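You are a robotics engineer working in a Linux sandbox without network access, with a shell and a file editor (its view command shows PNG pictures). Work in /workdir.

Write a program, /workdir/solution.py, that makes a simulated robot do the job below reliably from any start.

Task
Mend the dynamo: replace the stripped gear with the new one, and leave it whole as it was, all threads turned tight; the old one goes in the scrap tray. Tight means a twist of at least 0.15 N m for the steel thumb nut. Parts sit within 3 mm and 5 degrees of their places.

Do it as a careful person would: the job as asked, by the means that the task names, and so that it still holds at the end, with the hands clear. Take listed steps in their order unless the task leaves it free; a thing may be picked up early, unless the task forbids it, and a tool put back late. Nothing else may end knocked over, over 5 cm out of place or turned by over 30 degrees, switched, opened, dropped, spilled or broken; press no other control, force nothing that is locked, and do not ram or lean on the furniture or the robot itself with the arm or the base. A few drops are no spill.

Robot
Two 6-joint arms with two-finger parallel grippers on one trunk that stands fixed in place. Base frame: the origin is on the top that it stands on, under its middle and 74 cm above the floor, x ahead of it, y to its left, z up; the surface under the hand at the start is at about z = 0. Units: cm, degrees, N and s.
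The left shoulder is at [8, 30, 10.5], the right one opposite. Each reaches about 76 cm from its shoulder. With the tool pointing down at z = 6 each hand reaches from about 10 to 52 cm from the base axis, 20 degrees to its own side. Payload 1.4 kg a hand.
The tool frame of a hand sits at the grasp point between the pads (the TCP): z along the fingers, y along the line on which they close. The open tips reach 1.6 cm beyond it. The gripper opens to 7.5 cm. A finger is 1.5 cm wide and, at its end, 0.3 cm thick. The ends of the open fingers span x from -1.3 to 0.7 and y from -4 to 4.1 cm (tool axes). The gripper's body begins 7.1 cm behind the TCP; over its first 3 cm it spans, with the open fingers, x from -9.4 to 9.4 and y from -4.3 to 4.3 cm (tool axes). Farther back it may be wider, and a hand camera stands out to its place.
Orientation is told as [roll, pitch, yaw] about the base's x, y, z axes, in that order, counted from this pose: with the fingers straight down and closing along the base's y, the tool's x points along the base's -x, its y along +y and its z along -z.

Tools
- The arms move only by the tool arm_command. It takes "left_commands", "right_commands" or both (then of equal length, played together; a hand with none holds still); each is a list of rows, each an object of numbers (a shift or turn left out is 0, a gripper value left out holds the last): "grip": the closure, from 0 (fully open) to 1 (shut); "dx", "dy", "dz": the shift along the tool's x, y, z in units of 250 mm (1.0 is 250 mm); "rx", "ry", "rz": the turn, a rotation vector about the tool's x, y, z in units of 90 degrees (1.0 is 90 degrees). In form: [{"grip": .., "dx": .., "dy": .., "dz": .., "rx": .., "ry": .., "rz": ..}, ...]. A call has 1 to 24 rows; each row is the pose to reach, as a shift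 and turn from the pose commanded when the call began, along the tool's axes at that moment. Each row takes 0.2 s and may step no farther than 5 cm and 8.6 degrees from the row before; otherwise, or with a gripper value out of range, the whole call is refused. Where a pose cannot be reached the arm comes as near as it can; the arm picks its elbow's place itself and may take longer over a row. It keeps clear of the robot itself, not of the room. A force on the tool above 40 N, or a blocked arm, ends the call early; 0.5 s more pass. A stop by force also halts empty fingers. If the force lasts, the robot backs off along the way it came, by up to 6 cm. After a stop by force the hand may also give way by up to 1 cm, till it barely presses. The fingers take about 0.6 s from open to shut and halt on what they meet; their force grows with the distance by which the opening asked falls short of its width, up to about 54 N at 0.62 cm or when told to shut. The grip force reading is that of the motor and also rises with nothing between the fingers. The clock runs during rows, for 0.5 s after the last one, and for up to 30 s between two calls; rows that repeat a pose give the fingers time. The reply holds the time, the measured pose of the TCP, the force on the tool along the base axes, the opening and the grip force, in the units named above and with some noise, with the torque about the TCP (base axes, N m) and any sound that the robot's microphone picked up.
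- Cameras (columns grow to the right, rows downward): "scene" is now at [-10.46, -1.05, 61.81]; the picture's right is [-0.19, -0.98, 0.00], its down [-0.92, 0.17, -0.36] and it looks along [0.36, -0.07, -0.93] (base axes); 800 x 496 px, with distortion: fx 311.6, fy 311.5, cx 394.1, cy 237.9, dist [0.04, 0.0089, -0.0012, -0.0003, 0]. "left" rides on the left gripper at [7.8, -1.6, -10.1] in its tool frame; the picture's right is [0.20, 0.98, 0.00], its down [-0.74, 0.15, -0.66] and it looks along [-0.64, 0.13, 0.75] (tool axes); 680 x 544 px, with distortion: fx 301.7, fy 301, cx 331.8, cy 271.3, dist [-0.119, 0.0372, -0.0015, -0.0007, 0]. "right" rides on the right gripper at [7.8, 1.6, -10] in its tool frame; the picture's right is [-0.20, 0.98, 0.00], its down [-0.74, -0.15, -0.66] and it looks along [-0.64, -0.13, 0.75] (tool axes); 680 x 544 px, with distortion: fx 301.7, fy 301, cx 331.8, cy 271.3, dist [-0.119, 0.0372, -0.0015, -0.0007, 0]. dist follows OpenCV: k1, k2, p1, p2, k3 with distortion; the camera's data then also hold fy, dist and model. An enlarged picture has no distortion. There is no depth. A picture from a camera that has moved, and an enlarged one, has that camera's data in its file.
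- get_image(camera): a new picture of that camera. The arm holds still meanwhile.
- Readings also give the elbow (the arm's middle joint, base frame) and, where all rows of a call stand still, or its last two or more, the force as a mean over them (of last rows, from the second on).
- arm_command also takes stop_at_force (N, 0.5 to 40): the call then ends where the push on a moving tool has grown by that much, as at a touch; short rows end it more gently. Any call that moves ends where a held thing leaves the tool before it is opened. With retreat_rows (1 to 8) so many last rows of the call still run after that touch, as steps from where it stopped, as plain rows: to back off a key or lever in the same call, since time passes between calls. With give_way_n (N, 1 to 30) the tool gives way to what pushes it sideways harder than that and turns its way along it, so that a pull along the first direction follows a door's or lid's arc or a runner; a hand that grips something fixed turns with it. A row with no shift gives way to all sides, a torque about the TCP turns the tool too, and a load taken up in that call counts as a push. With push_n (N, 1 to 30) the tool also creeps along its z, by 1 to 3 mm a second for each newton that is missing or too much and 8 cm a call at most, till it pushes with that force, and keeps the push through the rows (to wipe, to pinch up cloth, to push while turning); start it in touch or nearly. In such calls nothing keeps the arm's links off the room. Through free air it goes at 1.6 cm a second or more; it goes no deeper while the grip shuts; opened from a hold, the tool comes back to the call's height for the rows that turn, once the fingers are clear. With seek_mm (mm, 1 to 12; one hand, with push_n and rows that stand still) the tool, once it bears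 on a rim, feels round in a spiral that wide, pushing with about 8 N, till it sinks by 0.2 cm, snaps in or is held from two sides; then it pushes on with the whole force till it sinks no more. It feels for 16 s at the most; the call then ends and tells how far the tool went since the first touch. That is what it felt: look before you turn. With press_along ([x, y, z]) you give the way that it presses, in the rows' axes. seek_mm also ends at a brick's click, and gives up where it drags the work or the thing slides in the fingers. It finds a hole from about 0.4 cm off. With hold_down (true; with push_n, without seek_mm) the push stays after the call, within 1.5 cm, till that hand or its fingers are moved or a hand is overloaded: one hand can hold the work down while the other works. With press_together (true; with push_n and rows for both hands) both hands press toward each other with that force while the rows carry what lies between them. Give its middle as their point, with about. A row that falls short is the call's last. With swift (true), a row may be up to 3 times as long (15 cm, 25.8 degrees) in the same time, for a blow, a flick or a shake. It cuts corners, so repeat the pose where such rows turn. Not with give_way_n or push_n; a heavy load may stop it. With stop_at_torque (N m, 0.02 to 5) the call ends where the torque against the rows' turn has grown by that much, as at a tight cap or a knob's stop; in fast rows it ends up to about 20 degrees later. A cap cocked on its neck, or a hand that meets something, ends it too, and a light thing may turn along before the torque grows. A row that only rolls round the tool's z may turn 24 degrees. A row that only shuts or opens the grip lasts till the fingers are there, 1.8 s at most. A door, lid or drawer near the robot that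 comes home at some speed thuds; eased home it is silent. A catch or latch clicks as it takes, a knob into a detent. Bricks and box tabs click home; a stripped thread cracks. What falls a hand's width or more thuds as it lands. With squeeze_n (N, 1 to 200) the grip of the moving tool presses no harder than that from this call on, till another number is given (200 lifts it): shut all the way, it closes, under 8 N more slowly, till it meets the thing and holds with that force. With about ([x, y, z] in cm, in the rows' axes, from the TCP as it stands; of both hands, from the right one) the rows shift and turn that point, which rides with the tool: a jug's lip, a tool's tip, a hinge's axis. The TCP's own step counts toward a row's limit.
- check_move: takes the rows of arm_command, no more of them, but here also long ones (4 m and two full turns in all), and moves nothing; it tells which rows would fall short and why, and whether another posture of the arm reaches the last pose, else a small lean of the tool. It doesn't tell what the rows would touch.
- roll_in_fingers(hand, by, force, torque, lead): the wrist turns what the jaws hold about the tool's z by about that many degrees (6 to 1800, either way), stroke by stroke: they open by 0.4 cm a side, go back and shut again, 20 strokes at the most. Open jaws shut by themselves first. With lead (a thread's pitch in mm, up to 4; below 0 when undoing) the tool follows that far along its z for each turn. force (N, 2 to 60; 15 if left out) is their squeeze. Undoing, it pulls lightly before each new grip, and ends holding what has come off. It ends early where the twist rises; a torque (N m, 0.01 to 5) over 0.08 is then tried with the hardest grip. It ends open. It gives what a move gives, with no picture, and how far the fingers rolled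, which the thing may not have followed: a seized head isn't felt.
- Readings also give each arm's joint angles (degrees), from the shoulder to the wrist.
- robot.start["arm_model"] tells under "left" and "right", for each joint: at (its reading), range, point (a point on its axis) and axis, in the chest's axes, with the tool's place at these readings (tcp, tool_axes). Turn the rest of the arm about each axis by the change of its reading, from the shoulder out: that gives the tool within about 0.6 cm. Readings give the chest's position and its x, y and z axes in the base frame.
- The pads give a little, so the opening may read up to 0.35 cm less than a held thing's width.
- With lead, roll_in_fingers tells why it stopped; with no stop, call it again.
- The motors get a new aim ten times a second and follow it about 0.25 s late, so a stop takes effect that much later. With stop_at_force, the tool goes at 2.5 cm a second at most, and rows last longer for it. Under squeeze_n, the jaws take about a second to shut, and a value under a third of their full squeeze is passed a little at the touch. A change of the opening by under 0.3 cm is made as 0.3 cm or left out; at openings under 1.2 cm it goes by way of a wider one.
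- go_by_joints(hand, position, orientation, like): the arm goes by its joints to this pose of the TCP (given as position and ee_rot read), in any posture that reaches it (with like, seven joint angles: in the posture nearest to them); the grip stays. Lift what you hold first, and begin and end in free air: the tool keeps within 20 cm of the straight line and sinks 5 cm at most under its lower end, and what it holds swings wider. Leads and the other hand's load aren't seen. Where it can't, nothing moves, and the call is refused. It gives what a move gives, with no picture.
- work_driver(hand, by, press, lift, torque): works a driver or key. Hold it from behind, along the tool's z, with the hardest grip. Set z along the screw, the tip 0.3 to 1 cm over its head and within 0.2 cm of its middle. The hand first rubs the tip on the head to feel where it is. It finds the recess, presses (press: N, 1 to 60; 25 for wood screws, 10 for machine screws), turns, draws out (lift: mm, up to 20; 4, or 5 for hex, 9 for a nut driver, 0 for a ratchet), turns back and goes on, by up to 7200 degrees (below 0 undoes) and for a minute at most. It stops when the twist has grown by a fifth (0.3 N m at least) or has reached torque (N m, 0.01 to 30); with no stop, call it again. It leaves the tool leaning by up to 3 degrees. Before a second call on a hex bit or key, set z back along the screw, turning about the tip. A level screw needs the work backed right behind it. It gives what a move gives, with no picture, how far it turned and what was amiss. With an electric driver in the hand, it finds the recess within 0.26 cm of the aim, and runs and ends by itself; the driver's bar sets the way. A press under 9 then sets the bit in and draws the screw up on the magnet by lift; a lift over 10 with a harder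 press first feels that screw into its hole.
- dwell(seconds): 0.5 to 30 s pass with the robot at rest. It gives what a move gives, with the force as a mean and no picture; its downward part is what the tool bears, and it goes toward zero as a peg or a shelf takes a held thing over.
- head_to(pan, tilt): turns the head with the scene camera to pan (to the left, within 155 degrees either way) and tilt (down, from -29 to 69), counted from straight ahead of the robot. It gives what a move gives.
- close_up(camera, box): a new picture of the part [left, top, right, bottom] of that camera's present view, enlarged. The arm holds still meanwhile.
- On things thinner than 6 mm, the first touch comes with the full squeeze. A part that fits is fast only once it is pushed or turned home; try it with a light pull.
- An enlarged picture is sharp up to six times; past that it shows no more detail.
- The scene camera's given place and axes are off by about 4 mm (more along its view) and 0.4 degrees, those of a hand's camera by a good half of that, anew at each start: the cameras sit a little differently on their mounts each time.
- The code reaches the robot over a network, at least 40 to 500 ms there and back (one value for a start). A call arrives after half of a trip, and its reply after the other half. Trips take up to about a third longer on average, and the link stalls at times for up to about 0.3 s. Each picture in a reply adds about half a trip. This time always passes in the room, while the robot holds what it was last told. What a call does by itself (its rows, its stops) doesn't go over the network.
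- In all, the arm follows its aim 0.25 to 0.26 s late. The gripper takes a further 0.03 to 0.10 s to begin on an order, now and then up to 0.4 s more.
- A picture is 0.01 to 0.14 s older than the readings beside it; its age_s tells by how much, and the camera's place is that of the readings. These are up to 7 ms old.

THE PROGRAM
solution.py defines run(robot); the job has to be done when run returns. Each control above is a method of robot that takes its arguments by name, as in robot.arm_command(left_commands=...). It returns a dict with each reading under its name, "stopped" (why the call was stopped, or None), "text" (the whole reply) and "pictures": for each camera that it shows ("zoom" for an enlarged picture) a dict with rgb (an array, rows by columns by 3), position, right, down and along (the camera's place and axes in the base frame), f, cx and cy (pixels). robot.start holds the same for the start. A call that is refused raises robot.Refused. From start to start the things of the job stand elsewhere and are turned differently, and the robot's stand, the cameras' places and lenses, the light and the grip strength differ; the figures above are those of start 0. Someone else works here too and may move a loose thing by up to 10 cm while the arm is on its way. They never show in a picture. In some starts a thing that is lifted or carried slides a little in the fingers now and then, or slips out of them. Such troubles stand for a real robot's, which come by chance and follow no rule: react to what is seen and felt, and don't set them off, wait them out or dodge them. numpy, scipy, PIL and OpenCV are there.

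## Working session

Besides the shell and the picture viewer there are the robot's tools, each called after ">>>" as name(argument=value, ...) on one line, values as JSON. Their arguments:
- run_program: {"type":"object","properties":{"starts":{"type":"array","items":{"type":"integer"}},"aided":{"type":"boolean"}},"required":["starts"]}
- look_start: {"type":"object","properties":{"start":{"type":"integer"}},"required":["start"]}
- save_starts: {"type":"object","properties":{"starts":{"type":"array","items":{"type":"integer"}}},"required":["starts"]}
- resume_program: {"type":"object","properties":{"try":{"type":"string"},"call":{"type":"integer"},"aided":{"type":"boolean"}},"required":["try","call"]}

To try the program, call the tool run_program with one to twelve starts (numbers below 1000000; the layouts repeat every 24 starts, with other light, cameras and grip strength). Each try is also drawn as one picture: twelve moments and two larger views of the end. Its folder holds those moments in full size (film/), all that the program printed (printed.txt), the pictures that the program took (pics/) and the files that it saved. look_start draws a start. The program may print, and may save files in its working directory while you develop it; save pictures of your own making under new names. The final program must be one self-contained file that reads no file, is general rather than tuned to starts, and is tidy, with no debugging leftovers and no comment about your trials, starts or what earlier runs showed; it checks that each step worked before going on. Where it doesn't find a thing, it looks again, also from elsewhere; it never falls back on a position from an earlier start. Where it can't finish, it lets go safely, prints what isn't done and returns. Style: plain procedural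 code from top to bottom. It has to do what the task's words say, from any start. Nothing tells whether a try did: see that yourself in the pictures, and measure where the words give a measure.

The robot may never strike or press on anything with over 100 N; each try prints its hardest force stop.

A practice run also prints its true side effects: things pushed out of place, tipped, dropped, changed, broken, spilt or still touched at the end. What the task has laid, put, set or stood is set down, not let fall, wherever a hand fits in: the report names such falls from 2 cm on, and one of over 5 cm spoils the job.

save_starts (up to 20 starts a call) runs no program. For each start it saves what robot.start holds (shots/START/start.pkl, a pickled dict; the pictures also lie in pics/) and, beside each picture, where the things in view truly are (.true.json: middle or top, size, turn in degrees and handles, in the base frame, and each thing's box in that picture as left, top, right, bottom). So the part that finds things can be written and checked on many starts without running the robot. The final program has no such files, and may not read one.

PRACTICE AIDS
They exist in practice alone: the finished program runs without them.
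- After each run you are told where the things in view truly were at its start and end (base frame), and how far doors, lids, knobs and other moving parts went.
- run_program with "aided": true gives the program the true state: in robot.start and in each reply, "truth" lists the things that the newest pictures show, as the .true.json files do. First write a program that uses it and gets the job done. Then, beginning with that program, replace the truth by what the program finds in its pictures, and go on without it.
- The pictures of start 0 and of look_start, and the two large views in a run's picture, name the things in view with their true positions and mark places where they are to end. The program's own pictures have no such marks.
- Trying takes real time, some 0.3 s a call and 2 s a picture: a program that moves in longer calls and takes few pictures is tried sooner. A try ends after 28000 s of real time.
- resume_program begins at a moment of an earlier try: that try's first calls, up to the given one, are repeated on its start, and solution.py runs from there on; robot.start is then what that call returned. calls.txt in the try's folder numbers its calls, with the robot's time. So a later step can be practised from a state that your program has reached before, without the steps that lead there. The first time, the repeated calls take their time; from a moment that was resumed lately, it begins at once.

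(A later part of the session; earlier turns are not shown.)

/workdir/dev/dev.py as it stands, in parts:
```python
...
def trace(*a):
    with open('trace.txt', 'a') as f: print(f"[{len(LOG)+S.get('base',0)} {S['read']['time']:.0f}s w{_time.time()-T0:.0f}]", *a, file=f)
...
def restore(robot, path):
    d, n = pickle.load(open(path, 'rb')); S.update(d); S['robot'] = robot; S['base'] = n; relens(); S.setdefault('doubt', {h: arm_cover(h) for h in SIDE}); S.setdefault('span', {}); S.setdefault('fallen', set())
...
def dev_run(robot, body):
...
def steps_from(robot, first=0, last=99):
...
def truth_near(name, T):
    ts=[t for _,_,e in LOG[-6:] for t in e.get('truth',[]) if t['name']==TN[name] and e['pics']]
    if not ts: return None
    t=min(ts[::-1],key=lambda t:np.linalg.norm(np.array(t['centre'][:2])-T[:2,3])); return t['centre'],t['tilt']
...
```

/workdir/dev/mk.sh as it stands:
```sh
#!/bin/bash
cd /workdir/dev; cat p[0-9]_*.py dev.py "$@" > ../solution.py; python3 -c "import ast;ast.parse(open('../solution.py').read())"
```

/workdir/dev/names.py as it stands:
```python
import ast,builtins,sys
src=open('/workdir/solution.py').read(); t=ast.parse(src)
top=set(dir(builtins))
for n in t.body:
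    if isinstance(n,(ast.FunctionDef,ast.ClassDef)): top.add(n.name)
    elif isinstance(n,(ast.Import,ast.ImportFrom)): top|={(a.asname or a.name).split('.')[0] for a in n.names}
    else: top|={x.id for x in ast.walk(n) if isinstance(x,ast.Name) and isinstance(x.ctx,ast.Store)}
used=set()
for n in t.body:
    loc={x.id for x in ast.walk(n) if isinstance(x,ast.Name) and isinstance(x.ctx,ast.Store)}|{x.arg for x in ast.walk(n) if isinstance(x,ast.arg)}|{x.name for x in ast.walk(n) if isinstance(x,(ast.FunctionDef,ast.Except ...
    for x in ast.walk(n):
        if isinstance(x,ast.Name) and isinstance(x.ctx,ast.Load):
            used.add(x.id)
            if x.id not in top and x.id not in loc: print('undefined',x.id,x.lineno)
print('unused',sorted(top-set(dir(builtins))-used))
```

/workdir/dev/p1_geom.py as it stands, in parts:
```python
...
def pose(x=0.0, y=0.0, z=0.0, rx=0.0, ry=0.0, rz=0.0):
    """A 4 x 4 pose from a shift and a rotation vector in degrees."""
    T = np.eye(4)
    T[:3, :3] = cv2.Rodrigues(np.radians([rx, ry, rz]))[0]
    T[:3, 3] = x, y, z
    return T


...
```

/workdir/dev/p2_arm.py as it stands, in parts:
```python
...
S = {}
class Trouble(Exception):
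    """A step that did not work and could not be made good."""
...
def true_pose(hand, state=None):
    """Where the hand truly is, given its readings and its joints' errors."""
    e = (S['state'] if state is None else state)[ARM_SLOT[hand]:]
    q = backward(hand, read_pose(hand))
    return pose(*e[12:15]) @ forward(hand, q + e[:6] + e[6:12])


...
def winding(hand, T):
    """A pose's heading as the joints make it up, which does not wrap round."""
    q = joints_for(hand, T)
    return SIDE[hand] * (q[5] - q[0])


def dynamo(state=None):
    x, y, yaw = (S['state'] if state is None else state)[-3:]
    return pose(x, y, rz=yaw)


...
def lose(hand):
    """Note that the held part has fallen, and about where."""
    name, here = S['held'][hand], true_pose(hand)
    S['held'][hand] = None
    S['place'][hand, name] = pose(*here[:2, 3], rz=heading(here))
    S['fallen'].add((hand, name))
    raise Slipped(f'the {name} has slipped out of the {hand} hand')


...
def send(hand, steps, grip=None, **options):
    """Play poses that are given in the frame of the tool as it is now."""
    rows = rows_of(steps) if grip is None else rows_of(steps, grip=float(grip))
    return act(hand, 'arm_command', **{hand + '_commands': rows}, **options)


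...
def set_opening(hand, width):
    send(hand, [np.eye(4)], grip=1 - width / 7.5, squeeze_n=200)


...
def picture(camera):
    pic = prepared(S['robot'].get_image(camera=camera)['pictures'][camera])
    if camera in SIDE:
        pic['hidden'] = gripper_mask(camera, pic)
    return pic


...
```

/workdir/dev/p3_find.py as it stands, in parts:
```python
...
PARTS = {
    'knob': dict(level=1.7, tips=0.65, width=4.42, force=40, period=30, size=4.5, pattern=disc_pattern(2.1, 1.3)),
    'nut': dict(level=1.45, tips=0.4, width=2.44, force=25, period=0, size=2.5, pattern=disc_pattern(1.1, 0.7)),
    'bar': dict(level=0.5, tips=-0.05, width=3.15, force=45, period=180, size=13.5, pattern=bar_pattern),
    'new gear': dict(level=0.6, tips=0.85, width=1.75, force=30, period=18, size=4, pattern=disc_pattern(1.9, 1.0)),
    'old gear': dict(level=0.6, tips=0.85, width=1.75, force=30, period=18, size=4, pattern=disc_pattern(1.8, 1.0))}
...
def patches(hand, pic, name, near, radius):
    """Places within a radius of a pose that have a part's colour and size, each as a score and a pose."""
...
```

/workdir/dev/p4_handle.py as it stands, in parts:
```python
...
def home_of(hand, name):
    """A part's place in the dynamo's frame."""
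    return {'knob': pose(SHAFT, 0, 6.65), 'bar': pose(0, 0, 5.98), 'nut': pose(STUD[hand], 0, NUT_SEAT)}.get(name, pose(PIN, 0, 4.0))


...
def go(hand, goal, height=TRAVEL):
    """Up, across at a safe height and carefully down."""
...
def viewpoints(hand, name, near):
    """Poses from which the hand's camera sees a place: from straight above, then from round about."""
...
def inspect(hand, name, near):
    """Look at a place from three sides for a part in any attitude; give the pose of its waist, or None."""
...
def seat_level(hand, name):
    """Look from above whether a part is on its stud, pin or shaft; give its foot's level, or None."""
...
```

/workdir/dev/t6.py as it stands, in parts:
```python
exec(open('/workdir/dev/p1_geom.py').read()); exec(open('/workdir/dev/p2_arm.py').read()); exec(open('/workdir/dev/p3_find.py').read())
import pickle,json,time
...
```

```bash
cd /workdir/dev; cat p4_handle.py
```

```text
# ---------------------------------------------------------------- handling parts

STUD = {'left': -10.0, 'right': 10.0}
ALONG = {'left': 0.0, 'right': 180.0}
SHAFT, PIN, LAST_GEAR = -3.48, 1.56, 4.5
PITCH, NUT_SEAT, NUT_OFF = 0.1, 6.45, 7.09
TRAVEL = 12.5
SWERVE = [pose(z=-0.4), pose(0.45, 0, -0.7, 1, 0, 2), pose(0, 0.45, -0.7, 0, 1, 2), pose(z=-0.6), pose(z=-0.3), np.eye(4)]


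def home_of(hand, name):
    """A part's place in the dynamo's frame."""
    return {'knob': pose(SHAFT, 0, 6.65), 'bar': pose(0, 0, 5.98), 'nut': pose(STUD[hand], 0, NUT_SEAT)}.get(name, pose(PIN, 0, 4.0))


def over(u, v, z, yaw):
    return dynamo() @ upright(u, v, z, yaw)


def rest_pose(hand):
    return upright(21, 30 * SIDE[hand], 13, 0)


def rise(hand, z=TRAVEL, **options):
    goal = true_pose(hand)
    goal[2, 3] = z
    return move(hand, goal, **options)


def go(hand, goal, height=TRAVEL):
    """Up, across at a safe height and carefully down."""
    here = true_pose(hand)
    if np.linalg.norm(goal[:2, 3] - here[:2, 3]) > 1.5 or abs(wrap(heading(goal) - heading(here))) > 20:
        if here[2, 3] < height - 0.5:
            rise(hand, height)
        above = pose(z=max(height - goal[2, 3], 0)) @ goal
        for station in way_round(hand, here, above) + [above] * int(goal[2, 3] < height - 0.5):
            move(hand, station)
    move(hand, goal)


def retire(hand):
    go(hand, rest_pose(hand))


def lower(hand, goal, force=6):
    """Go down the last bit slowly, till the goal or till something is met."""
    for _ in range(3):
        before = true_pose(hand)[2, 3]
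        arrived = move(hand, goal, pace=0.15, stop_at_force=force)
        left = true_pose(hand)[2, 3] - goal[2, 3]
        trace('  lower', left.round(2), S['read'][hand + '_force'], arrived)
        if arrived or left < 0.5 or before - true_pose(hand)[2, 3] < 0.15:
            return


def settle(hand, aim, near=0.12):
    """Bring the open hand down to a pose that is given in the dynamo's frame, by looking and correcting."""
    for _ in range(8):
        look(hand)
        goal = dynamo() @ aim
        error = numbers(inv(true_pose(hand)) @ goal)
        trace('  settle', error.round(2))
        if np.hypot(*error[:2]) < near and abs(error[2]) < 1.5 * near and np.linalg.norm(error[3:]) < 1.2:
            return
        if np.hypot(*error[:2]) > (1.5 if error[2] > 1.5 else 0.7):
            above = pose(z=max(10.5, aim[2, 3] + 2) - aim[2, 3]) @ goal
            rise(hand, max(above[2, 3], true_pose(hand)[2, 3]))
            go(hand, above, above[2, 3])
        elif error[2] > 1:
            move(hand, goal, pace=0.5, stop_at_force=15)
        else:
            move(hand, goal, rest=1)
            if np.linalg.norm(error[:3]) < 2.5 * near:
                return
    if np.linalg.norm(error[:3]) > 0.5:
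        raise Trouble(f'the {hand} hand does not get to its place on the dynamo')


def grip(hand, name, force=None):
    if abs(shut(hand, force or PARTS[name]['force']) - PARTS[name]['width']) < 0.25:
        S['held'][hand], S['span'][hand] = name, opening(hand)
    trace('  grip', name, opening(hand), S['read'][hand + '_finger_force'])
    return S['held'][hand] == name


def let_go(hand, name):
    S['held'][hand] = None
    set_opening(hand, PARTS[name]['width'] + 1.8)


def leave(hand, name):
    """Let go and lift the open fingers clear."""
    let_go(hand, name)
    rise(hand, max(11, true_pose(hand)[2, 3]))


def grasp_yaws(hand, name, thing):
    """The hand's headings for taking up a part or setting it down, the best first."""
    if name == 'bar':
        return heading(thing) + np.array([0, 180])
    u, v, _ = carry(inv(dynamo()), thing[:3, 3])
    away = np.array([u - np.clip(u, -11.5, 11.5), v])
    distance, bearing = from_foot(hand, thing[:3, 3])
    turns = np.array([0, 30, -30, 60, -60, 90, -90, 120, -120, 180, 15, -15])
    if np.linalg.norm(away) < 6:
        yaw = heading(dynamo()) + np.degrees(np.arctan2(away[1], away[0]))
        turns = np.array([0, 30, -30, 180, 150, 210, 60, -60])
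    elif name == 'knob':
        yaw = heading(thing)
    else:
        yaw = bearing + (45 * SIDE[hand] if distance < 18 else 0)
    if name == 'knob':
        yaw += wrap(heading(thing) - yaw, 30)
    return yaw + turns * SIDE[hand]


def along_axis(thing, height, yaw):
    """The pose of a hand that points down a thing's axis, at a height above its foot."""
    lean = np.cross([0, 0, 1], thing[:3, 2]) * (lean_of(thing) > 3)
    return pose(*thing[:3, 3], *np.degrees(lean)) @ upright(0, 0, height, yaw)


def grasp_pose(hand, name, thing):
    for yaw in grasp_yaws(hand, name, thing):
        grasp = along_axis(thing, PARTS[name]['tips'] + TIP, yaw)
        if reachable(hand, grasp):
            return grasp
    raise Trouble(f'the {name} is out of reach')


def viewpoints(hand, name, near):
    """Poses from which the hand's camera sees a place: from straight above, then from round about."""
    views = []
    for shift in ((0, 0), (-7, 0), (6, 0), (0, -9), (0, 9), (-7, -9), (-7, 9)):
        x, y = near[:2, 3] + shift
        distance, bearing = from_foot(hand, np.array([np.clip(x, 12 if abs(y) < 18 else 0, 28 if abs(y) < 42 else 40), y]))
        place = carry(pose(*FOOT[hand], rz=bearing), [np.clip(distance, 15, 42), 0, TRAVEL])
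        for yaw in [*grasp_yaws(hand, name, near), bearing]:
            q = joints_for(hand, upright(*place, yaw))
            if joint_margin(q) > -6 and abs(q[5]) < 108:
                views.append(upright(*place, yaw))
                break
    return views


def find(hand, name):
    """Look for an upright part where it was last known to be and round about; give its pose, or None."""
    for view in viewpoints(hand, name, S['place'][hand, name]):
        go(hand, view)
        pic = picture(hand)
        sight_case(hand, pic)
        found = spot(hand, pic, name, S['place'][hand, name])
        if found is not None:
            S['place'][hand, name] = found
            return found
    return None


def inspect(hand, name, near):
    """Look at a place from three sides for a part in any attitude; give the pose of its waist, or None."""
    place, views = viewpoints(hand, name, near)[0][:3, 3], []
    point = np.r_[near[:2, 3], 5.5 if on_case(near[:3, 3]) else 1.5]
    for roll in np.array([-95, 0, 95]) * (1 if backward(hand, read_pose(hand))[5] * SIDE[hand] < 0 else -1):
        go(hand, upright(*place, yaw_at_roll(hand, place, roll)))
        sight_case(hand, picture(hand))
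        views.append(edge_view(hand, name, point))
    score, waist = best_pose(views, name, near)
    others = [T for (owner, other), T in S['place'].items() if other == name and owner != hand]
    others += [dynamo() @ pose(u) for u in {'nut': [-STUD[hand]], 'old gear': [LAST_GEAR]}.get(name, [])]
    trace('inspect', name, round(score, 2), waist[:3, 3].round(2), round(lean_of(waist)), truth_near(name, waist)); keep(hand, name, near, views, score, waist)
    return waist if score > 0.1 and all(np.linalg.norm((waist - T)[:2, 3]) > 1 for T in others) else None


def search(hand, name):
    """Look for a fallen part where it fell, and then at the likeliest places round about; give the pose of its waist."""
    near = S['place'][hand, name]
    waist, tried = inspect(hand, name, near), [near]
    for view in viewpoints(hand, name, near) * 2:
        if waist is not None:
            return waist
        go(hand, view)
        found = [(score, T) for score, T in patches(hand, picture(hand), name, near, 22)
                 if score > 0.2 and all(np.linalg.norm((T - U)[:2, 3]) > 2 for U in tried)]
        if found and len(tried) < 8:
            tried.append(max(found, key=lambda patch: patch[0])[1])
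            waist = inspect(hand, name, tried[-1])
    raise Trouble(f'the {name} is not to be found')


def footprint(length, width):
    return lambda u, v: share((np.abs(u) < length / 2) & (np.abs(v) < width / 2) | (np.hypot(u, v) < 4.2))


def bare_place(hand, length, width, liked, yaws):
    """A pose on the bare table beside an arm with so much room about it, near the place liked; y counts outward."""
    s = SIDE[hand]
    for x, y, yaw in ((25, 44, 90), (19, 44, 60), (28, 41, 90)):
        go(hand, upright(x, s * y, TRAVEL, s * yaw))
        grid, colour, seen = plan_view(picture(hand), hand_camera(hand), 0, (5, s * 46 - 16), (50, s * 46 + 16), 0.25)
        reach = np.linalg.norm(grid[..., :2] - FOOT[hand], axis=-1)
        bias = -0.003 * np.linalg.norm(grid[..., :2] * [1, s] - liked, axis=-1) - ((reach < 19) | (reach > 32) | (s * grid[..., 1] < 40))
        score, place = best_places(grid, is_bare(colour) & seen, 14, footprint(length, width), s * np.array(yaws), bias=bias)[0]
        trace('bare', length, round(score, 3), numbers(place).round(1))
        if score > 0.92:
            return place
    raise Trouble('there is no room on the table to lay a part down')


def most_tilt(name, waist):
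    """How far a hand that holds a part on the table can tilt and keep its body clear."""
    return 37 + 4.6 * max(waist_height(name, waist), 0.9)


def across_waist(hand, name, waist, bench):
    """A grasp across a round part's waist; on the bench it leans the way the part does, so as to turn it far."""
    lean, azimuth = lean_of(waist), np.degrees(np.arctan2(waist[1, 2], waist[0, 2]))
    liked = grasp_yaws(hand, name, waist)[0] if bench is None else heading(bench)
    yaws = azimuth + np.array([0, 180, 90, -90][:4 if abs(lean - 90) < 30 and bench is None else 2])
    for yaw in sorted(liked + np.arange(-180, 180, 30) if lean > 165 else yaws, key=lambda yaw: abs(wrap(yaw - liked))):
        tilt = min(most_tilt(name, waist), lean / 2) * (bench is not None and abs(wrap(yaw - liked)) < 25)
        height = max(0.55 + 0.01 * tilt - waist_height(name, waist), 0)
        grasp = (pose(*waist[:3, 3] + [0, 0, height], rz=yaw) @ pose(ry=tilt if abs(wrap(yaw - azimuth)) < 90 else -tilt)
                 @ upright(0, 0, TIP - 0.45, 0))
        if reachable(hand, grasp):
            return grasp
    raise Trouble(f'the {name} is out of reach')


def turn_up(hand, name, waist, bench):
    """Take a round part by its waist and set it down nearer to upright on a bare stretch of the table, the bench;
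    give the bench's pose."""
    if bench is not None and np.linalg.norm((waist - bench)[:2, 3]) > 4:
        bench = None
    grasp = across_waist(hand, name, waist, bench)
    set_opening(hand, 4.2 if name == 'nut' else 6.4)
    go(hand, pose(z=3.5) @ grasp)
    view = edge_view(hand, name, waist[:3, 3])
    seen = likely_poses([view], name, waist[:3, 3], [pose(*-waist[:3, 3]) @ waist], [(waist[2, 3], [0])], 0.8)
    trace('  closer', (seen[0] - waist)[:3, 3].round(2), numbers(grasp @ DOWN).round(1))
    grasp = seen[0] @ inv(waist) @ grasp
    move(hand, pose(z=1.2) @ grasp, pace=0.5, stop_at_force=15)
    lower(hand, grasp, 10)
    if shut(hand, PARTS[name]['force']) < 0.4:
        trace('  missed')
        return bench
    S['held'][hand], S['span'][hand] = name, opening(hand)
    held = inv(true_pose(hand)) @ seen[0]
    trace('  took', opening(hand), numbers(held).round(1))
    rise(hand, grasp[2, 3] + 2, pace=0.7)
    if bench is None:
        bench = bare_place(hand, 26, 8, (29, 43), [-30, -15, -45])
    options = [bench @ pose(ry=tilt) @ DOWN @ held for tilt in np.arange(-48, 49, 2)]
    options = [T for T in options if lean_of(T @ inv(held) @ DOWN) < most_tilt(name, T)]
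    goal = min(options, key=lambda T: min(lean_of(T), 110) + 0.05 * lean_of(T @ inv(held) @ DOWN))
    goal[:3, 3] = bench[:3, 3] + [0, 0, waist_height(name, goal)]
    trace('  set at', round(lean_of(goal)), numbers(goal @ inv(held) @ DOWN).round(1))
    go(hand, pose(z=2) @ goal @ inv(held), min(true_pose(hand)[2, 3] + 2, TRAVEL))
    lower(hand, pose(z=-0.5) @ goal @ inv(held))
    S['held'][hand], S['place'][hand, name] = None, bench
    set_opening(hand, min(opening(hand) + 1.8, 7.5))
    rise(hand, 8)
    return bench


def find_fallen(hand, name):
    """Find a part in any attitude, and turn it about upright if it is not; give the pose of its foot."""
    bench = None
    set_opening(hand, 7.5)
    for _ in range(7):
        waist = search(hand, name)
        S['place'][hand, name] = along_axis(waist, 0, heading(waist) if name == 'bar' else 0) @ DOWN @ pose(z=-SOLIDS[name]['waist'])
        if name == 'bar' or lean_of(waist) < 25:
            return S['place'][hand, name]
        S['place'][hand, name] = pose(*waist[:3, 3])
        bench = turn_up(hand, name, waist, bench)
    raise Trouble(f'the {name} could not be turned upright')


def pick(hand, name):
    """Take up a part that lies about; give its pose in the tool frame."""
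    for _ in range(5):
        near = None if (hand, name) in S['fallen'] else find(hand, name)
        if near is None:
            near = find_fallen(hand, name)
        let_go(hand, name)
        grasp = grasp_pose(hand, name, near)
        go(hand, grasp @ pose(z=-4.0))
        found = spot_closely(hand, name, near)
        if found is None:
            continue
        x, y, z, _, _, turn = numbers(inv(near) @ found)
        found = near @ pose(x, y, np.clip(z, -0.2, 0.2), rz=turn)
        grasp = found @ pose(rz=0 if name in ('bar', 'knob') else -turn) @ inv(near) @ grasp
        S['place'][hand, name] = found
        move(hand, grasp @ pose(z=-1.0), pace=0.5, stop_at_force=15)
        lower(hand, grasp, 10)
        if grip(hand, name):
            rise(hand, grasp[2, 3] + 2, pace=0.7)
            held = in_hand(hand, name, inv(grasp) @ found)
            if held is not None:
                S['fallen'].discard((hand, name))
                return held
            lower(hand, grasp)
        leave(hand, name)
    raise Trouble(f'the {name} could not be taken up')


def set_down(hand, name, place, goal):
    """Lower what is held till it stands at a place, and let go; goal is the hand's pose then."""
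    go(hand, pose(z=1.2) @ goal, min(true_pose(hand)[2, 3], TRAVEL))
    lower(hand, pose(z=-0.45) @ goal)
    leave(hand, name)
    S['place'][hand, name] = place


def pass_with_bar(goal):
    """Carry the bar lengthwise through the gap in front of the left arm's foot."""
    rise('left', 11)
    start = true_pose('left')[1, 3]
    gates = [upright(21, 22, 11, -90), upright(21, 40, 11, -62)]
    for gate in gates if goal[1, 3] > start else gates[::-1]:
        if min(start, goal[1, 3]) - 2 < gate[1, 3] < max(start, goal[1, 3]) + 2:
            move('left', gate)


def part_pose(hand, held):
    return inv(dynamo()) @ true_pose(hand) @ held


def still_held(hand, name, held):
    """Measure anew how a part sits in the hand."""
    found = in_hand(hand, name, held)
    if found is None:
        send(hand, [np.eye(4)] * 3)
        found = in_hand(hand, name, held)
    return held if found is None else found


def hover(hand, name, held, target):
    """Hold a part at a pose in the dynamo's frame. As the joints stick, each correction ends on the same path."""
    holes = [[u, 0, 0] for u in (STUD.values() if name == 'bar' else [0])]
    for _ in range(3):
        look(hand)
        goal = dynamo() @ target @ inv(held)
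        if np.linalg.norm(goal[:2, 3] - true_pose(hand)[:2, 3]) < 1.5:
            break
        go(hand, pose(z=max(11 - goal[2, 3], 1)) @ goal, 11)
    move(hand, dynamo() @ target @ inv(held), pace=1.2)
    held = still_held(hand, name, held)
    for attempt in range(7):
        step = inv(true_pose(hand)) @ dynamo() @ target @ inv(held)
        if np.linalg.norm(step[:3, 3]) > 1.5 or np.linalg.norm(numbers(step)[3:]) > 5:
            go(hand, dynamo() @ target @ inv(held), 11)
        else:
            send(hand, [step @ swerve for swerve in SWERVE])
        look(hand)
        miss = carry(part_pose(hand, held), holes) - carry(target, holes)
        trace('  hover', miss.round(2).tolist(), numbers(inv(target) @ part_pose(hand, held))[3:].round(1))
        if np.linalg.norm(miss[:, :2], axis=1).max() < 0.05 + 0.01 * attempt:
            break
    return held


def thread_on(hand, name, held, target, depth, deep_enough):
    """Lower a held part over its pin, studs or shaft from a pose just above; give its pose in the hand."""
    for shift in ((0, 0), (0, 0), (0.08, 0), (-0.08, 0), (0, 0.08), (0, -0.08)):
        held = hover(hand, name, held, pose(*shift) @ target)
        top = true_pose(hand)[2, 3]
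        lower(hand, pose(z=target[2, 3] - part_pose(hand, held)[2, 3] - depth) @ true_pose(hand), 8)
        held = still_held(hand, name, held)
        look(hand)
        trace('threaded', name, numbers(part_pose(hand, held)).round(2), S['read'][hand + '_force'])
        if part_pose(hand, held)[2, 3] < deep_enough:
            return held
        rise(hand, top + 0.2, pace=0.5)
    raise Trouble(f'the {name} does not go on')


def yaw_at_roll(hand, place, roll):
    """The heading that the hand has over this place when its last joint reads roll."""
    yaw = heading(forward(hand, joints_for(hand, upright(*place, 0)) * [1, 1, 1, 1, 1, 0]))
    for _ in range(12):
        yaw += np.clip(roll - SIDE[hand] * joints_for(hand, upright(*place, yaw))[5], -40, 40) * 0.8
    return yaw


def stroke_ends(hand):
    """The least and the greatest heading, in the dynamo's frame, that the wrist can take on its nut."""
    place = carry(dynamo(), [STUD[hand], 0, 8.6])
    return [yaw_at_roll(hand, place, roll) - heading(dynamo()) for roll in (-111, 111)]


def turn_nut(hand, level, yaw, **options):
    """Turn the gripped nut to a heading, following its thread; give its new level, and whether the turn ran to its end."""
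    start = winding(hand, true_pose(hand))

    def level_at(T):
        return np.clip(level + PITCH * (winding(hand, T) - start) / 360, NUT_SEAT, NUT_OFF + 0.06)

    height = level_at(over(STUD[hand], 0, 8.6, yaw)) + PARTS['nut']['tips'] + TIP
    arrived = move(hand, over(STUD[hand], 0, height, yaw), **options)
    loosen_dynamo(0.05, 0.25)
    show(hand, f'turned {level_at(true_pose(hand)):.2f}')
    return level_at(true_pose(hand)), arrived


def comes_free(hand, u):
    """Lift what is gripped a little; where the case comes along, go down again."""
    look(hand)
    start, lifted = true_pose(hand)[2, 3], 0.0
    for step in (0.6, 0.6):
        send(hand, [pose(z=-step * f) for f in (0.33, 0.67, 1)])
        lifted += step
        gap = true_pose(hand)[2, 3] - start - case_raised(hand, u)
        trace(f'pulled {lifted} gap {gap:.2f}', S['read'][hand + '_force'])
        if gap < 0.4 * lifted:
            send(hand, [pose(z=lifted * f) for f in (0.33, 0.67, 1)])
            loosen_dynamo(0.1, 0.4)
            return False
    return True


def seat_level(hand, name):
    """Look from above whether a part is on its stud, pin or shaft; give its foot's level, or None."""
    home = home_of(hand, name)
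    for back, turn in ((1.5, 0), (1.5, 35), (3.0, -35)):
        go(hand, dynamo() @ pose(home[0, 3], rz=ALONG[hand] + turn) @ upright(-back, 0, 11.5, 0), 11.5)
        look(hand)
        level = level_on_axis(hand, name, home)
        if level is not None:
            return level
    return None
```

```bash
cd /workdir/dev; cat p5_job.py dev.py full.py d1.py
```

```text
# ---------------------------------------------------------------- taking apart

def wake(hand):
    """Learn how a hand and its camera truly sit, from its own fingers and from three views of the dynamo."""
    y, z = read_pose(hand)[1:3, 3]
    move(hand, upright(22, y, max(z, 13), 0))
    for turn in (0, 30, -30):
        move(hand, rest_pose(hand) @ pose(rz=turn))
        if fit_mount(hand, picture(hand)):
            break
    else:
        raise Trouble(f'the {hand} camera does not show its fingers')
    for share_of_stud, yaw in ((0.9, -20), (0.5, 25), (0.7, 0)):
        go(hand, over(share_of_stud * STUD[hand], 0, TRAVEL + 0.5, ALONG[hand] + yaw))
        look(hand)


def take_off(hand, name, level):
    """Grip a part on the dynamo and draw it off upward; give its pose in the tool frame."""
    yaw = 200 if hand == 'right' else 0
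    home = home_of(hand, name)
    aim = upright(home[0, 3], 0, level + PARTS[name]['tips'] + TIP, yaw)
    for _ in range(3):
        let_go(hand, name)
        go(hand, over(home[0, 3], 0, 11, yaw), 11)
        settle(hand, aim)
        if not grip(hand, name):
            continue
        rise(hand, aim[2, 3] + 2.2, pace=0.3)
        raised = case_raised(hand, home[0, 3])
        if raised < 0.5 or np.isinf(raised):
            rise(hand, max(11, aim[2, 3] + 3))
            return DOWN @ pose(z=-TIP - PARTS[name]['tips'], rz=-yaw)
        lower(hand, dynamo() @ aim, 20)
    raise Trouble(f'the {name} does not come off')


def grip_nut(hand, level, yaw, force):
    let_go(hand, 'nut')
    aim = upright(STUD[hand], 0, level + PARTS['nut']['tips'] + TIP, yaw)
    if np.linalg.norm((dynamo() @ aim - true_pose(hand))[:3, 3]) < 1:
        move(hand, dynamo() @ aim, pace=1.5, spin=18, swift=True, rest=1)
    else:
        go(hand, over(STUD[hand], 0, 11, yaw), 11)
    settle(hand, aim)
    if not grip(hand, 'nut', force):
        S['place'][hand, 'nut'] = dynamo() @ home_of(hand, 'nut')
        raise Slipped(f'the {hand} hand has missed its nut')


def undo_nut(hand, level):
    """Unscrew a nut, stroke by stroke, till it lifts off; give its pose in the tool frame."""
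    for stroke in range(18):
        first, last = stroke_ends(hand)
        grip_nut(hand, level, first, 200 if stroke == 0 else None)
        level, _ = turn_nut(hand, level, last, spin=10.5, swift=True)
        if level > NUT_OFF - 0.04 and comes_free(hand, STUD[hand]):
            return DOWN @ pose(z=-TIP - PARTS['nut']['tips'])
    raise Trouble('a nut does not come off')


def after_slip(hand, name, slip):
    """Tell of a slip; give the part's level where it has stayed on its stud, pin or shaft."""
    print(slip)
    leave(hand, name)
    away = (S['place'][hand, name] - dynamo() @ home_of(hand, name))[:2, 3]
    return seat_level(hand, name) if np.linalg.norm(away) < 2.5 else None


def get_hold(hand, name, level):
    if level is None:
        return pick(hand, name)
    return undo_nut(hand, level) if name == 'nut' else take_off(hand, name, level)


def remove(hand, name, put_away):
    """Take a part off the dynamo and put it away; take it up again where it slips out."""
    level = home_of(hand, name)[2, 3]
    for _ in range(5):
        try:
            if put_away(hand, name, get_hold(hand, name, level)):
                return
            level = None
        except Slipped as slip:
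            level = after_slip(hand, name, slip)
    raise Trouble(f'the {name} could not be put away')


def park(hand, name, held):
    """Stand a part at the place chosen for it, a nut on the case beside its stud."""
    place = dynamo() @ pose(0.9 * STUD[hand], 3.2, CASE_HIGH[2]) if name == 'nut' else S['parking']
    if name == 'bar':
        pass_with_bar(place)
    if name == 'nut':
        rise(hand, 10.3, pace=0.7)
        look(hand)
    goal = grasp_pose(hand, name, place)
    set_down(hand, name, pose(*place[:3, 3], rz=heading(goal @ held)), goal)
    return True


def find_tray(hand):
    near = pose(*(S['tray'] if S['tray'] is not None else rest_pose(hand)[:2, 3]))
    for view in viewpoints(hand, 'old gear', near):
        go(hand, view, 10.5)
        pic = picture(hand)
        S['tray'] = spot_tray(pic, hand_camera(hand))
        if S['tray'] is not None:
            return pose(*S['tray'], 0.4)
    raise Trouble('the scrap tray is not to be found')


def scrap(hand, name, held):
    """Lay the old gear in the scrap tray; tell whether it is then seen there."""
    place = find_tray(hand)
    for _ in range(3):
        goal = grasp_pose(hand, name, place)
        go(hand, pose(z=4) @ goal, 10.5)
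        middle = spot_tray(picture(hand), hand_camera(hand))
        if middle is not None and np.linalg.norm(middle - place[:2, 3]) < 1.5:
            break
        place = find_tray(hand)
    set_down(hand, name, place, goal)
    gear = find(hand, name)
    middle = spot_tray(picture(hand), hand_camera(hand))
    return gear is not None and np.linalg.norm(gear[:2, 3] - (find_tray(hand)[:2, 3] if middle is None else middle)) < 4.5


# ---------------------------------------------------------------- putting together

def put_gear_on(hand, name, held):
    """Set the new gear on its pin with its teeth between those of the large gear."""
    go(hand, over(PIN + 2, 0, 10.5, 0), 10.5)
    look(hand)
    middle = carry(dynamo(), [SHAFT, 0, 4.6])
    pic = enlarged(hand, carry(inv(true_pose(hand)), middle), 9)
    phase, strength = tooth_phase(pic, inv(dynamo()) @ hand_camera(hand), [SHAFT, 0, 4.6], 3.0, 30,
                                  contrast(pic['soft'][..., 0], pic['soft'][..., 2]))
    trace('phase', round(phase, 1), round(strength, 3))
    held = still_held(hand, name, held)
    base = heading(DOWN @ held)
    held = thread_on(hand, name, held, pose(PIN, 0, 6.0, rz=base + wrap(9 - 1.5 * phase - base, 18)), 2.15, 5.2)
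    for turn in (5, -10, 15, -20, 25, -15):
        if part_pose(hand, held)[2, 3] < 4.25:
            break
        move(hand, true_pose(hand) @ held @ pose(rz=turn) @ inv(held), spin=1.5, pivot=held[:3, 3], push_n=4)
        held = still_held(hand, name, held)
        look(hand)
        trace('wiggled', numbers(part_pose(hand, held)).round(2))
    leave(hand, name)


def put_bar_on(hand, name, held):
    pass_with_bar(dynamo())
    go(hand, over(0, 0, 11, -heading(DOWN @ held)), 11)
    thread_on(hand, name, still_held(hand, name, held), pose(0, 0, 7.8), 2.1, 6.25)
    leave(hand, name)


def start_nut(hand, held):
    """Turn a held nut onto its stud till a light pull no longer lifts it off."""
    u = STUD[hand]
    for shift in ((0, 0), (0, 0), (0.08, 0), (-0.08, 0), (0, 0.08), (0, -0.08)):
        first, last = stroke_ends(hand)
        base = heading(DOWN @ held)
        go(hand, over(u, 0, 10.5, last), 10.5)
        held = hover(hand, 'nut', still_held(hand, 'nut', held), pose(*shift) @ pose(u, 0, 7.4, rz=last + base))
        lower(hand, pose(z=-0.6) @ true_pose(hand), 5)
        for yaw in np.linspace(last, first, 3)[1:]:
            look(hand)
            goal = dynamo() @ pose(u, 0, part_pose(hand, held)[2, 3], rz=yaw + base) @ inv(held)
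            move(hand, goal, pivot=held[:3, 3], push_n=4)
            show(hand, 'starting')
        loosen_dynamo(0.05, 0.25)
        send(hand, [np.eye(4)] * 3, push_n=1)
        if not comes_free(hand, u):
            return
    raise Trouble('a nut does not take on its thread')


def draw_clear(hand):
    """Draw this end of the case by its gripped nut a little away, where it stands close to a foot of the robot."""
    for spring in (1.0, 2.0, 3.0, 4.0):
        feet = (ROBOT_FEET - dynamo()[:2, 3]) @ dynamo()[:2, :2]
        feet, core = feet[feet[:, 0] * STUD[hand] > 0], np.array(CASE_HIGH[:2]) - 1
        gap = min(np.clip(feet, -core, core) - feet, key=np.linalg.norm, default=core)
        trace('room', round(np.linalg.norm(gap) - 1, 2))
        if np.linalg.norm(gap) > 2.1:
            return
        move(hand, pose(*dynamo()[:2, :2] @ ((2.2 + spring) * unit(gap) - gap)) @ true_pose(hand), pace=0.25)
        send(hand, [np.eye(4)] * 2)
        loosen_dynamo(0.6, 3)
        look(hand)


def twist_home(hand):
    """Turn a gripped nut on in small steps; tell whether the twist has come to well above what counts as tight."""
    twists = []
    while len(twists) < 14 and abs(backward(hand, read_pose(hand))[5]) < 114:
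        twists.append(send(hand, [pose(rz=3)] * 3)[hand + '_torque'][2])
        if len(twists) > 1 and np.mean(twists[-2:]) > 0.42:
            trace('twists', twists)
            return True
    trace('twists', twists)
    return False


def do_up_nut(hand, level):
    """Screw a started nut down, lightly gripped at first and with the hardest grip near its seat."""
    for _ in range(16):
        first, last = stroke_ends(hand)
        if level > NUT_SEAT + 0.125:
            grip_nut(hand, level, last, None)
            if level < NUT_SEAT + 0.3:
                draw_clear(hand)
            level, _ = turn_nut(hand, level, first, spin=10.5, swift=True)
            continue
        grip_nut(hand, level, last, 200)
        level, arrived = turn_nut(hand, level, first, stop_at_torque=0.22)
        if not arrived and twist_home(hand):
            return leave(hand, 'nut')
    raise Trouble('a nut does not get tight')


def put_nut_on(hand, name, held):
    start_nut(hand, held)
    do_up_nut(hand, NUT_OFF - 0.09)


def put_knob_on(hand, name, held):
    base = heading(DOWN @ held)
    yaw = 0 if abs(base) < 45 else base + wrap(-base, 30)
    go(hand, over(SHAFT, 0, 11.5, yaw - base), 11.5)
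    thread_on(hand, name, still_held(hand, name, held), pose(SHAFT, 0, 7.8, rz=yaw), 0.95, 7.25)
    shut(hand, 200)
    S['heard'] = ''
    for force in (24, 30, 30):
        send(hand, [np.eye(4)] * 10, push_n=force)
        show(hand, 'pushed')
        if 'snap' in S['heard']:
            break
    send(hand, [np.eye(4)] * 6, push_n=2)
    leave(hand, name)


def install(hand, name, put_on):
    """Take up a part and fit it to the dynamo, till it is seen to sit at its place."""
    level, home = None, home_of(hand, name)
    for _ in range(5):
        try:
            put_on(hand, name, get_hold(hand, name, level))
            S['place'][hand, name] = dynamo() @ home
            level = seat_level(hand, name)
            if level is not None and level < home[2, 3] + 0.2:
                return
        except Slipped as slip:
            level = after_slip(hand, name, slip)
    raise Trouble(f'the {name} could not be brought to its place')


# ---------------------------------------------------------------- the job

def survey():
    pic = prepared(S['robot'].start['pictures']['scene'])
    find_dynamo(pic)
    S['tray'] = spot_tray(pic, camera_pose(pic))
    wake('left')
    S['place']['left', 'new gear'] = pose(*rest_pose('left')[:2, 3], 0.3)
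    if find('left', 'new gear') is None:
        raise Trouble('the new gear is not to be found')


def knob_off():
    S['parking'] = bare_place('left', 0, 0, (14, 48), [0])
    remove('left', 'knob', park)


def left_nut_off():
    remove('left', 'nut', park)
    retire('left')


def right_nut_off():
    wake('right')
    remove('right', 'nut', park)
    retire('right')


def bar_off():
    S['parking'] = bare_place('left', 26, 5.6, (28, 44), [0, 15, -15, 30])
    remove('left', 'bar', park)
    retire('left')


def old_gear_out():
    remove('right', 'old gear', scrap)
    retire('right')


def new_gear_in():
    install('left', 'new gear', put_gear_on)


def bar_on():
    install('left', 'bar', put_bar_on)


def left_nut_on():
    install('left', 'nut', put_nut_on)
    retire('left')


def right_nut_on():
    install('right', 'nut', put_nut_on)
    retire('right')


def knob_on():
    install('left', 'knob', put_knob_on)
    retire('left')


STEPS = [('finding the dynamo and the new gear', survey), ('taking the knob off', knob_off),
         ('taking the left nut off', left_nut_off), ('taking the right nut off', right_nut_off),
         ('taking the cover bar off', bar_off), ('putting the stripped gear in the scrap tray', old_gear_out),
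         ('fitting the new gear', new_gear_in), ('putting the cover bar back', bar_on),
         ('screwing the left nut tight', left_nut_on), ('screwing the right nut tight', right_nut_on),
         ('pressing the knob on', knob_on)]


def stand_down(hand):
    """Set down what the hand still holds, open it and lift it clear."""
    name, S['held'][hand] = S['held'][hand], None
    if name:
        goal = true_pose(hand)
        goal[2, 3] = PARTS[name]['tips'] + TIP - 0.3
        lower(hand, goal)
    set_opening(hand, min(opening(hand) + 1.8, 7.5))
    rise(hand, max(TRAVEL, true_pose(hand)[2, 3]))


def run(robot):
    begin(robot)
    for done, (_, step) in enumerate(STEPS):
        try:
            step()
        except (Trouble, Slipped, robot.Refused) as trouble:
            print(f'Stopped, as {trouble}. Not done: ' + '; '.join(text for text, _ in STEPS[done:]) + '.')
            for hand in SIDE:
                stand_down(hand)
            return
    print('The dynamo is mended, and the stripped gear lies in the scrap tray.')


import pickle, copy, time as _time, os
np.set_printoptions(linewidth=200, suppress=True, precision=3)
LOG = []
T0=_time.time()
def trace(*a):
    with open('trace.txt', 'a') as f: print(f"[{len(LOG)+S.get('base',0)} {S['read']['time']:.0f}s w{_time.time()-T0:.0f}]", *a, file=f)
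def checkpoint(name):
    pickle.dump(({k: v for k, v in S.items() if k != 'robot'}, len(LOG) + S.get('base', 0)), open(f'ck_{name}.pkl', 'wb'))
def relens():
    S.setdefault('place', {})
    if 'lens' not in S: S['lens'] = pickle.load(open('/workdir/shots/0/start.pkl', 'rb'))['pictures']
def restore(robot, path):
    d, n = pickle.load(open(path, 'rb')); S.update(d); S['robot'] = robot; S['base'] = n; relens(); S.setdefault('doubt', {h: arm_cover(h) for h in SIDE}); S.setdefault('span', {}); S.setdefault('fallen', set())
def restore_log(robot, d, call):
    L = pickle.load(open(d + '/log.pkl', 'rb')); base = next(e['S'].get('base', 0) for _, _, e in L if e.get('S'))
    snap = [e['S'] for _, _, e in L[:call - base + 1] if e.get('S')][-1]
    S.update(snap); S['robot'] = robot; S['base'] = call; relens()
    S['read'] = [e for _, _, e in L[:call - base + 1] if 'left_position' in e][-1]
def show(h, tag=''):
    r = S['read']; extra = [l for l in r['text'].split('\n') if not l.startswith(('right_', 'left_', 'chest', 'head', 'time', 'left joints', 'right joints', 'stops so far'))]
    T = inv(dynamo()) @ true_pose(h)
    trace(tag, 'at', T[:3, 3].round(2), numbers(T @ DOWN)[3:].round(1), 'F', r[h + '_force'], 'T', r[h + '_torque'], 'w', r[h + '_grip_width'], r[h + '_finger_force'], (r['stopped'] or '')[:70], extra or '')
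def truth(name, r=None):
    return [(t.get('centre'), t.get('yaw'), t.get('tilt'), t.get('foot_top_z')) for t in (r or LOG[-1][2]).get('truth', []) if t['name'] == name]
class Spy:
    def __init__(self, robot): self._r = robot; self.start = robot.start; self.Refused = robot.Refused
    def __getattr__(self, name):
        f = getattr(self._r, name)
        def call(**kw):
            if len(LOG) > 1200 or _time.time() - T0 > 2700: raise RuntimeError('budget')
            r = f(**kw)
            e = {k: v for k, v in r.items() if k != 'pictures'}
            e['pics'] = {c: {k: v for k, v in p.items() if k != 'rgb'} for c, p in r.get('pictures', {}).items()}
            e['S'] = copy.deepcopy({k: v for k, v in S.items() if k not in ('robot','lens')}) if e['pics'] else None
            if e['S']: e['S']['read'] = {k: v for k, v in e['S']['read'].items() if k != 'pictures'}
            LOG.append((name, kw, e))
            return r
        return call
def dev_run(robot, body):
    try: body(Spy(robot))
    except Exception as e:
        import traceback
        trace(traceback.format_exc()[-1200:]); print('CRASH', repr(e)[:100])
    finally:
        s = {k: v for k, v in robot.start.items() if k != 'pictures'}
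        s['pics'] = {c: {k: v for k, v in p.items() if k != 'rgb'} for c, p in robot.start.get('pictures', {}).items()}; s['S'] = None
        pickle.dump([('start', {}, s)] + LOG, open('log.pkl', 'wb'))
def zoom_at(h,P,w):
    return enlarged(h,carry(inv(true_pose(h))@dynamo(),P),w)
def odd(hand, control, a):
    r = S['read']; st = r.get('stopped') or ''
    expected = ('changed by as much' in st and 'stop_at_force' in a) or 'torque grew' in st
    extra = [l for l in r['text'].split('\n') if not l.startswith(('right_', 'left_', 'chest', 'head', 'time', 'left joints', 'right joints', 'stops so far', 'stopped'))]
    if (st and not expected) or extra: trace('ODD', hand, true_pose(hand)[:3, 3].round(1), st[:200], [e[:200] for e in extra], 'w', opening(hand), 'F', r[hand + '_force'])
def steps_from(robot, first=0, last=99):
    import traceback
    for i, (text, step) in list(enumerate(STEPS))[first:last]:
        checkpoint(str(i)); trace('=====', i, text)
        try: step()
        except Exception as e:
            trace(traceback.format_exc()[-900:]); trace('FAILED', i, text, e); print('FAILED', i, text, e)
        else: continue
        for h in SIDE: stand_down(h)
        return
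    trace('ALL DONE'); print('ALL DONE')
TN={'knob':'hand knob','nut':'steel thumb nut','bar':'cover bar','new gear':'new gear','old gear':'stripped gear'}
def truth_near(name, T):
    ts=[t for _,_,e in LOG[-6:] for t in e.get('truth',[]) if t['name']==TN[name] and e['pics']]
    if not ts: return None
    t=min(ts[::-1],key=lambda t:np.linalg.norm(np.array(t['centre'][:2])-T[:2,3])); return t['centre'],t['tilt']
def keep(hand,name,near,views,score,waist):
    pickle.dump(dict(hand=hand,name=name,near=near,views=views,score=score,waist=waist,truth=truth_near(name,waist),state=S['state'],call=len(LOG)+S.get('base',0)),open(f"insp_{len(LOG)+S.get('base',0)}.pkl",'wb'))
def body(robot):
    begin(robot); steps_from(robot)
def run(robot): dev_run(robot,body)
TN={'knob':'hand knob','nut':'steel thumb nut','bar':'cover bar','new gear':'new gear','old gear':'stripped gear'}
DATA=[]
def truth_of(name,hand):
    ts=[t for t in LOG[-1][2].get('truth',[]) if t['name']==TN[name]]
    ts=[t for t in ts if name!='nut' or np.linalg.norm(np.array(t['centre'][:2])-S.get('other',[99,99]))>0.7]
    return min(ts,key=lambda t:np.linalg.norm(np.array(t['centre'][:2])-true_pose(hand)[:2,3])) if ts else None
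def peek(cam): S['robot'].get_image(camera=cam)
def drop_at(hand,name,goal,tip):
    go(hand,goal,goal[2,3])
    if tip: move(hand,goal@pose(ry=tip))
    S['heard']=''; S['held'][hand]=None
    at=true_pose(hand); set_opening(hand,PARTS[name]['width']+1.8); send(hand,[np.eye(4)]*3)
    S['place'][hand,name]=pose(*at[:2,3],rz=heading(goal))
    move(hand,pose(z=12.5-goal[2,3])@goal); set_opening(hand,7.5); peek(hand); t=truth_of(name,hand); calls=[len(LOG)]
    if t is None: peek('scene'); t=truth_of(name,hand)
    if t is None: trace('DROP',name,at[:3,3].round(1),'unseen'); return None
    c=np.array(t['centre'])
    trace('DROP',name,tip,(inv(dynamo())@at)[:3,3].round(1),'->',c,carry(inv(dynamo()),c).round(1),'moved',np.linalg.norm(c[:2]-at[:2,3]).round(1),'tilt',t['tilt'],t['foot_top_z'])
    vs=viewpoints(hand,name,pose(*c[:2],rz=t['yaw']))
    for v in vs[:2]:
        go(hand,v); pic=picture(hand); calls.append(len(LOG)); sight_case(hand,pic)
        if name!='bar': enlarged(hand,carry(inv(true_pose(hand)),c),2.4*PARTS[name]['size']); calls.append(len(LOG))
    DATA.append(dict(name=name,hand=hand,at=at,truth=t,calls=calls)); pickle.dump(DATA,open('data.pkl','wb'))
    S['place'][hand,name]=pose(*c[:2],t['foot_top_z'][0],rz=t['yaw'])
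    return t
def drops(hand,name,level,spots):
    t=None
    for goal,tip in spots:
        try:
            get_hold(hand,name,level); level=None
            if name=='bar': rise(hand,11)
            t=drop_at(hand,name,goal,tip)
            if t is None or t['tilt']>3: break
        except Slipped as e: trace('REAL SLIP',e); level=after_slip(hand,name,e)
        except Trouble as e: trace('TROUBLE',name,e); stand_down(hand); break
    retire(hand)
    return t
def body(robot):
    begin(robot); rng=np.random.default_rng(int(robot.start['pictures']['scene']['rgb'].sum())); U=rng.uniform
    survey(); checkpoint('1')
    D=lambda u,v=0: carry(dynamo(),[u,v,0])
    def on(a,b,z,yaw): f=U(0,1); p=np.array(a[:2])*(1-f)+np.array(b[:2])*f; return upright(*p,z,yaw[0]*(1-f)+yaw[1]*f)
    hd=heading(dynamo()); tip=lambda: rng.choice([-1,1])*rng.integers(30,60)
    S['other']=D(10)[:2]
    a=drops('left','nut',NUT_SEAT,[(over(U(-10,-9),U(0,3.2),10.5,40),0),(over(-9,3.2,10.5,60),0),(upright(24,44,10,30),tip())])
    wake('right'); S['other']=np.array(a['centre'][:2]) if a else np.array([99,99])
    b=drops('right','nut',NUT_SEAT,[(over(U(9,10),U(0,3.2),10.5,160),0),(over(9,3.2,10.5,120),0),(upright(24,-42,10,-30),tip())])
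    k=drops('left','knob',6.65,[(on(D(-3.5),(22,40),12.3,(hd,20)),0),(upright(22,46,12,45),tip()),(upright(22,46,12,45),tip())])
    if not a or not b or any(t and t['centre'][2]>6.3 for t in (a,b,k)): return
    drops('left','bar',5.98,[(on(D(0),(21,22),11,(hd,-90)) if U()<0.5 else on((21,22),(21,40),11,(-90,-62)),0)])
    drops('left','new gear',None,[(upright(21,U(24,27),11,0),0),(upright(26,40,12,20),tip()),(upright(26,40,12,20),tip())])
def run(robot): dev_run(robot,body)
```

```bash
cd /workdir/dev; python3 - <<'E'
import re
s=open('p4_handle.py').read()
old=s[s.index("    near = S['place'][hand, name]\n    waist, tried = inspect"):s.index("def footprint")]
new='''    near = S['place'][hand, name]
    tried, waist = [near], inspect(hand, name, near)
    for view in viewpoints(hand, name, near) * 2:
        if waist is None and len(tried) < 8:
            go(hand, view)
            found = [(score, T) for score, T in patches(hand, picture(hand), name, near, 22)
                     if all(np.linalg.norm((T - U)[:2, 3]) > 2 for U in tried)]
            if found:
                tried.append(max(found, key=lambda patch: patch[0])[1])
                waist = inspect(hand, name, tried[-1])
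    if waist is None:
        raise Trouble(f'the {name} is not to be found')
    return waist


'''
s=s.replace(old,new)
open('p4_handle.py','w').write(s)
s=open('p5_job.py').read()
s=s.replace('''    away = (S['place'][hand, name] - dynamo() @ home_of(hand, name))[:2, 3]
    return seat_level(hand, name) if np.linalg.norm(away) < 2.5 else None
''','''    away = (S['place'][hand, name] - dynamo() @ home_of(hand, name))[:2, 3]
    level = seat_level(hand, name) if np.linalg.norm(away) < 2.5 else None
    if level is None:
        S['fallen'].add((hand, name))
    return level
''')
open('p5_job.py','w').write(s)
s=open('p2_arm.py').read()
s=s.replace("    S['fallen'].add((hand, name))\n","")
open('p2_arm.py','w').write(s)
E
cat > inj.py <<'E'
INJ={}
_move=move
def move(hand,goal,*a,**kw):
    name=S['held'][hand]; plan=INJ.get((hand,name)); here=true_pose(hand)
    if name and plan and here[2,3]>9.5 and np.linalg.norm(goal[:2,3]-here[:2,3])>2 and (hand,name) not in S['fallen']:
        plan[0][0]-=1
        if plan[0][0]<0:
            _,f,tip=plan.pop(0)
            T=pose(rz=(winding(hand,goal)-winding(hand,here))*f)@here; T[:3,3]=here[:3,3]*(1-f)+goal[:3,3]*f
            _move(hand,T)
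            if tip: _move(hand,T@pose(ry=tip))
            S['held'][hand]=None; set_opening(hand,PARTS[name]['width']+1.8); send(hand,[np.eye(4)]*3)
            if tip: _move(hand,T)
            S['robot'].get_image(camera=hand)
            trace('INJECTED',hand,name,T[:3,3].round(1),tip,truth_near(name,T))
            S['held'][hand]=name; lose(hand)
    return _move(hand,goal,*a,**kw)
E
cat > r1.py <<'E'
def body(robot):
    restore(robot,'/workdir/runs/027_start30/ck_1.pkl')
    INJ['left','knob']=[[0,0.6,45]]
    INJ['left','nut']=[[0,0.5,0]]
    steps_from(robot,1,3)
def run(robot): dev_run(robot,body)
E
ls /workdir/runs | tail -30 | tr '\n' ' '; ./mk.sh inj.py r1.py; python3 names.py
```

```text
026_start17 026_start18 026_start19 026_start2 026_start5 027_start15 027_start24 027_start25 027_start26 027_start27 027_start28 027_start30 027_start31 027_start32 027_start33 027_start34 027_start5 028_start0 028_start1 028_start2 028_start3 028_start4 028_start6 029_start0 030_start1 030_start2 030_start3 030_start4 030_start6 030_start7 undefined DBG 693
unused ['os', 'restore_log', 'run', 'truth', 'zoom_at']
```

>>> resume_program(try="027_start30", call=11, aided=true)

```text
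start 30: the program ran to its end; ended at 302 s after 176 calls; force stops 0; side effects: none; picture: runs/031_start30/film.png
truly, at the start (base frame, cm): dynamo case middle [21.3, 10.0, 3.6], turned -83.0 degrees; large gear middle [20.9, 13.4, 5.7], turned -83.0 degrees; new gear middle [21.0, 31.0, 1.3], turned 90.0 degrees; cover bar middle [21.3, 10.0, 6.2], turned -83.0 degrees; steel thumb nut middle [20.1, 19.9, 7.2], turned -83.0 degrees; steel thumb nut middle [22.5, 0.0, 7.2], turned -83.0 degrees; hand knob middle [20.9, 13.4, 7.8], turned -83.0 degrees; stripped gear middle [21.6, 8.5, 4.9], turned -74.0 degrees; scrap tray inside top [20.8, -11.8, 0.4], turned 162.0 degrees; spares tray middle [21.0, 31.0, 0.6], turned -90.0 degrees; scrap tray middle [20.8, -11.8, 1.2], turned 162.0 degrees; dynamo leaflet middle [40.1, 0.8, 13.3], turned -90.0 degrees; tape measure middle [65.0, -43.0, 3.3], turned -70.0 degrees; offcut bin middle [62.0, -58.0, 6.3], turned -90.0 degrees; orange t-shirt middle [28.9, 64.7, 3.1], its own corners (two of the hem, then the upper outer ends) [[32.1, 65.8, 0.9], [29.5, 66.5, 0.1], [23.1, 73.3, 0.1], [31.6, 54.7, 0.2]], the middle of its top edge [24.5, 63.0, 0.2], 21% lying open; magnifying glass middle [63.0, 66.0, 0.9], turned -65.0 degrees
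truly, at the end (base frame, cm): dynamo case middle [21.2, 10.0, 3.6], turned -83.0 degrees; large gear middle [20.8, 13.4, 5.7], turned -83.0 degrees; small gear middle [21.8, 5.5, 4.9], turned -83.0 degrees; new gear middle [21.0, 31.0, 1.3], turned 90.0 degrees; cover bar middle [21.2, 10.0, 6.2], turned -83.0 degrees; steel thumb nut middle [22.9, 19.5, 4.5], turned -13.0 degrees; steel thumb nut middle [22.5, 0.1, 7.2], turned -83.0 degrees; hand knob middle [17.5, 44.7, 1.1], turned -60.0 degrees; stripped gear middle [21.5, 8.5, 4.9], turned -74.0 degrees; scrap tray inside top [20.8, -11.8, 0.4], turned 162.0 degrees; spares tray middle [21.0, 31.0, 0.6], turned -90.0 degrees; scrap tray middle [20.8, -11.8, 1.2], turned 162.0 degrees; tape measure middle [65.0, -43.0, 3.3], turned -70.0 degrees; dynamo leaflet middle [42.4, 0.7, 13.3], turned -95.0 degrees; orange t-shirt middle [28.9, 64.7, 3.1], its own corners (two of the hem, then the upper outer ends) [[32.1, 65.8, 0.9], [29.5, 66.5, 0.1], [23.1, 73.3, 0.1], [31.6, 54.7, 0.2]], the middle of its top edge [24.5, 63.0, 0.2], 21% lying open; offcut bin middle [62.0, -58.0, 6.3], turned -90.0 degrees
the knob has slipped out of the left hand
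the nut has slipped out of the left hand
ALL DONE
```

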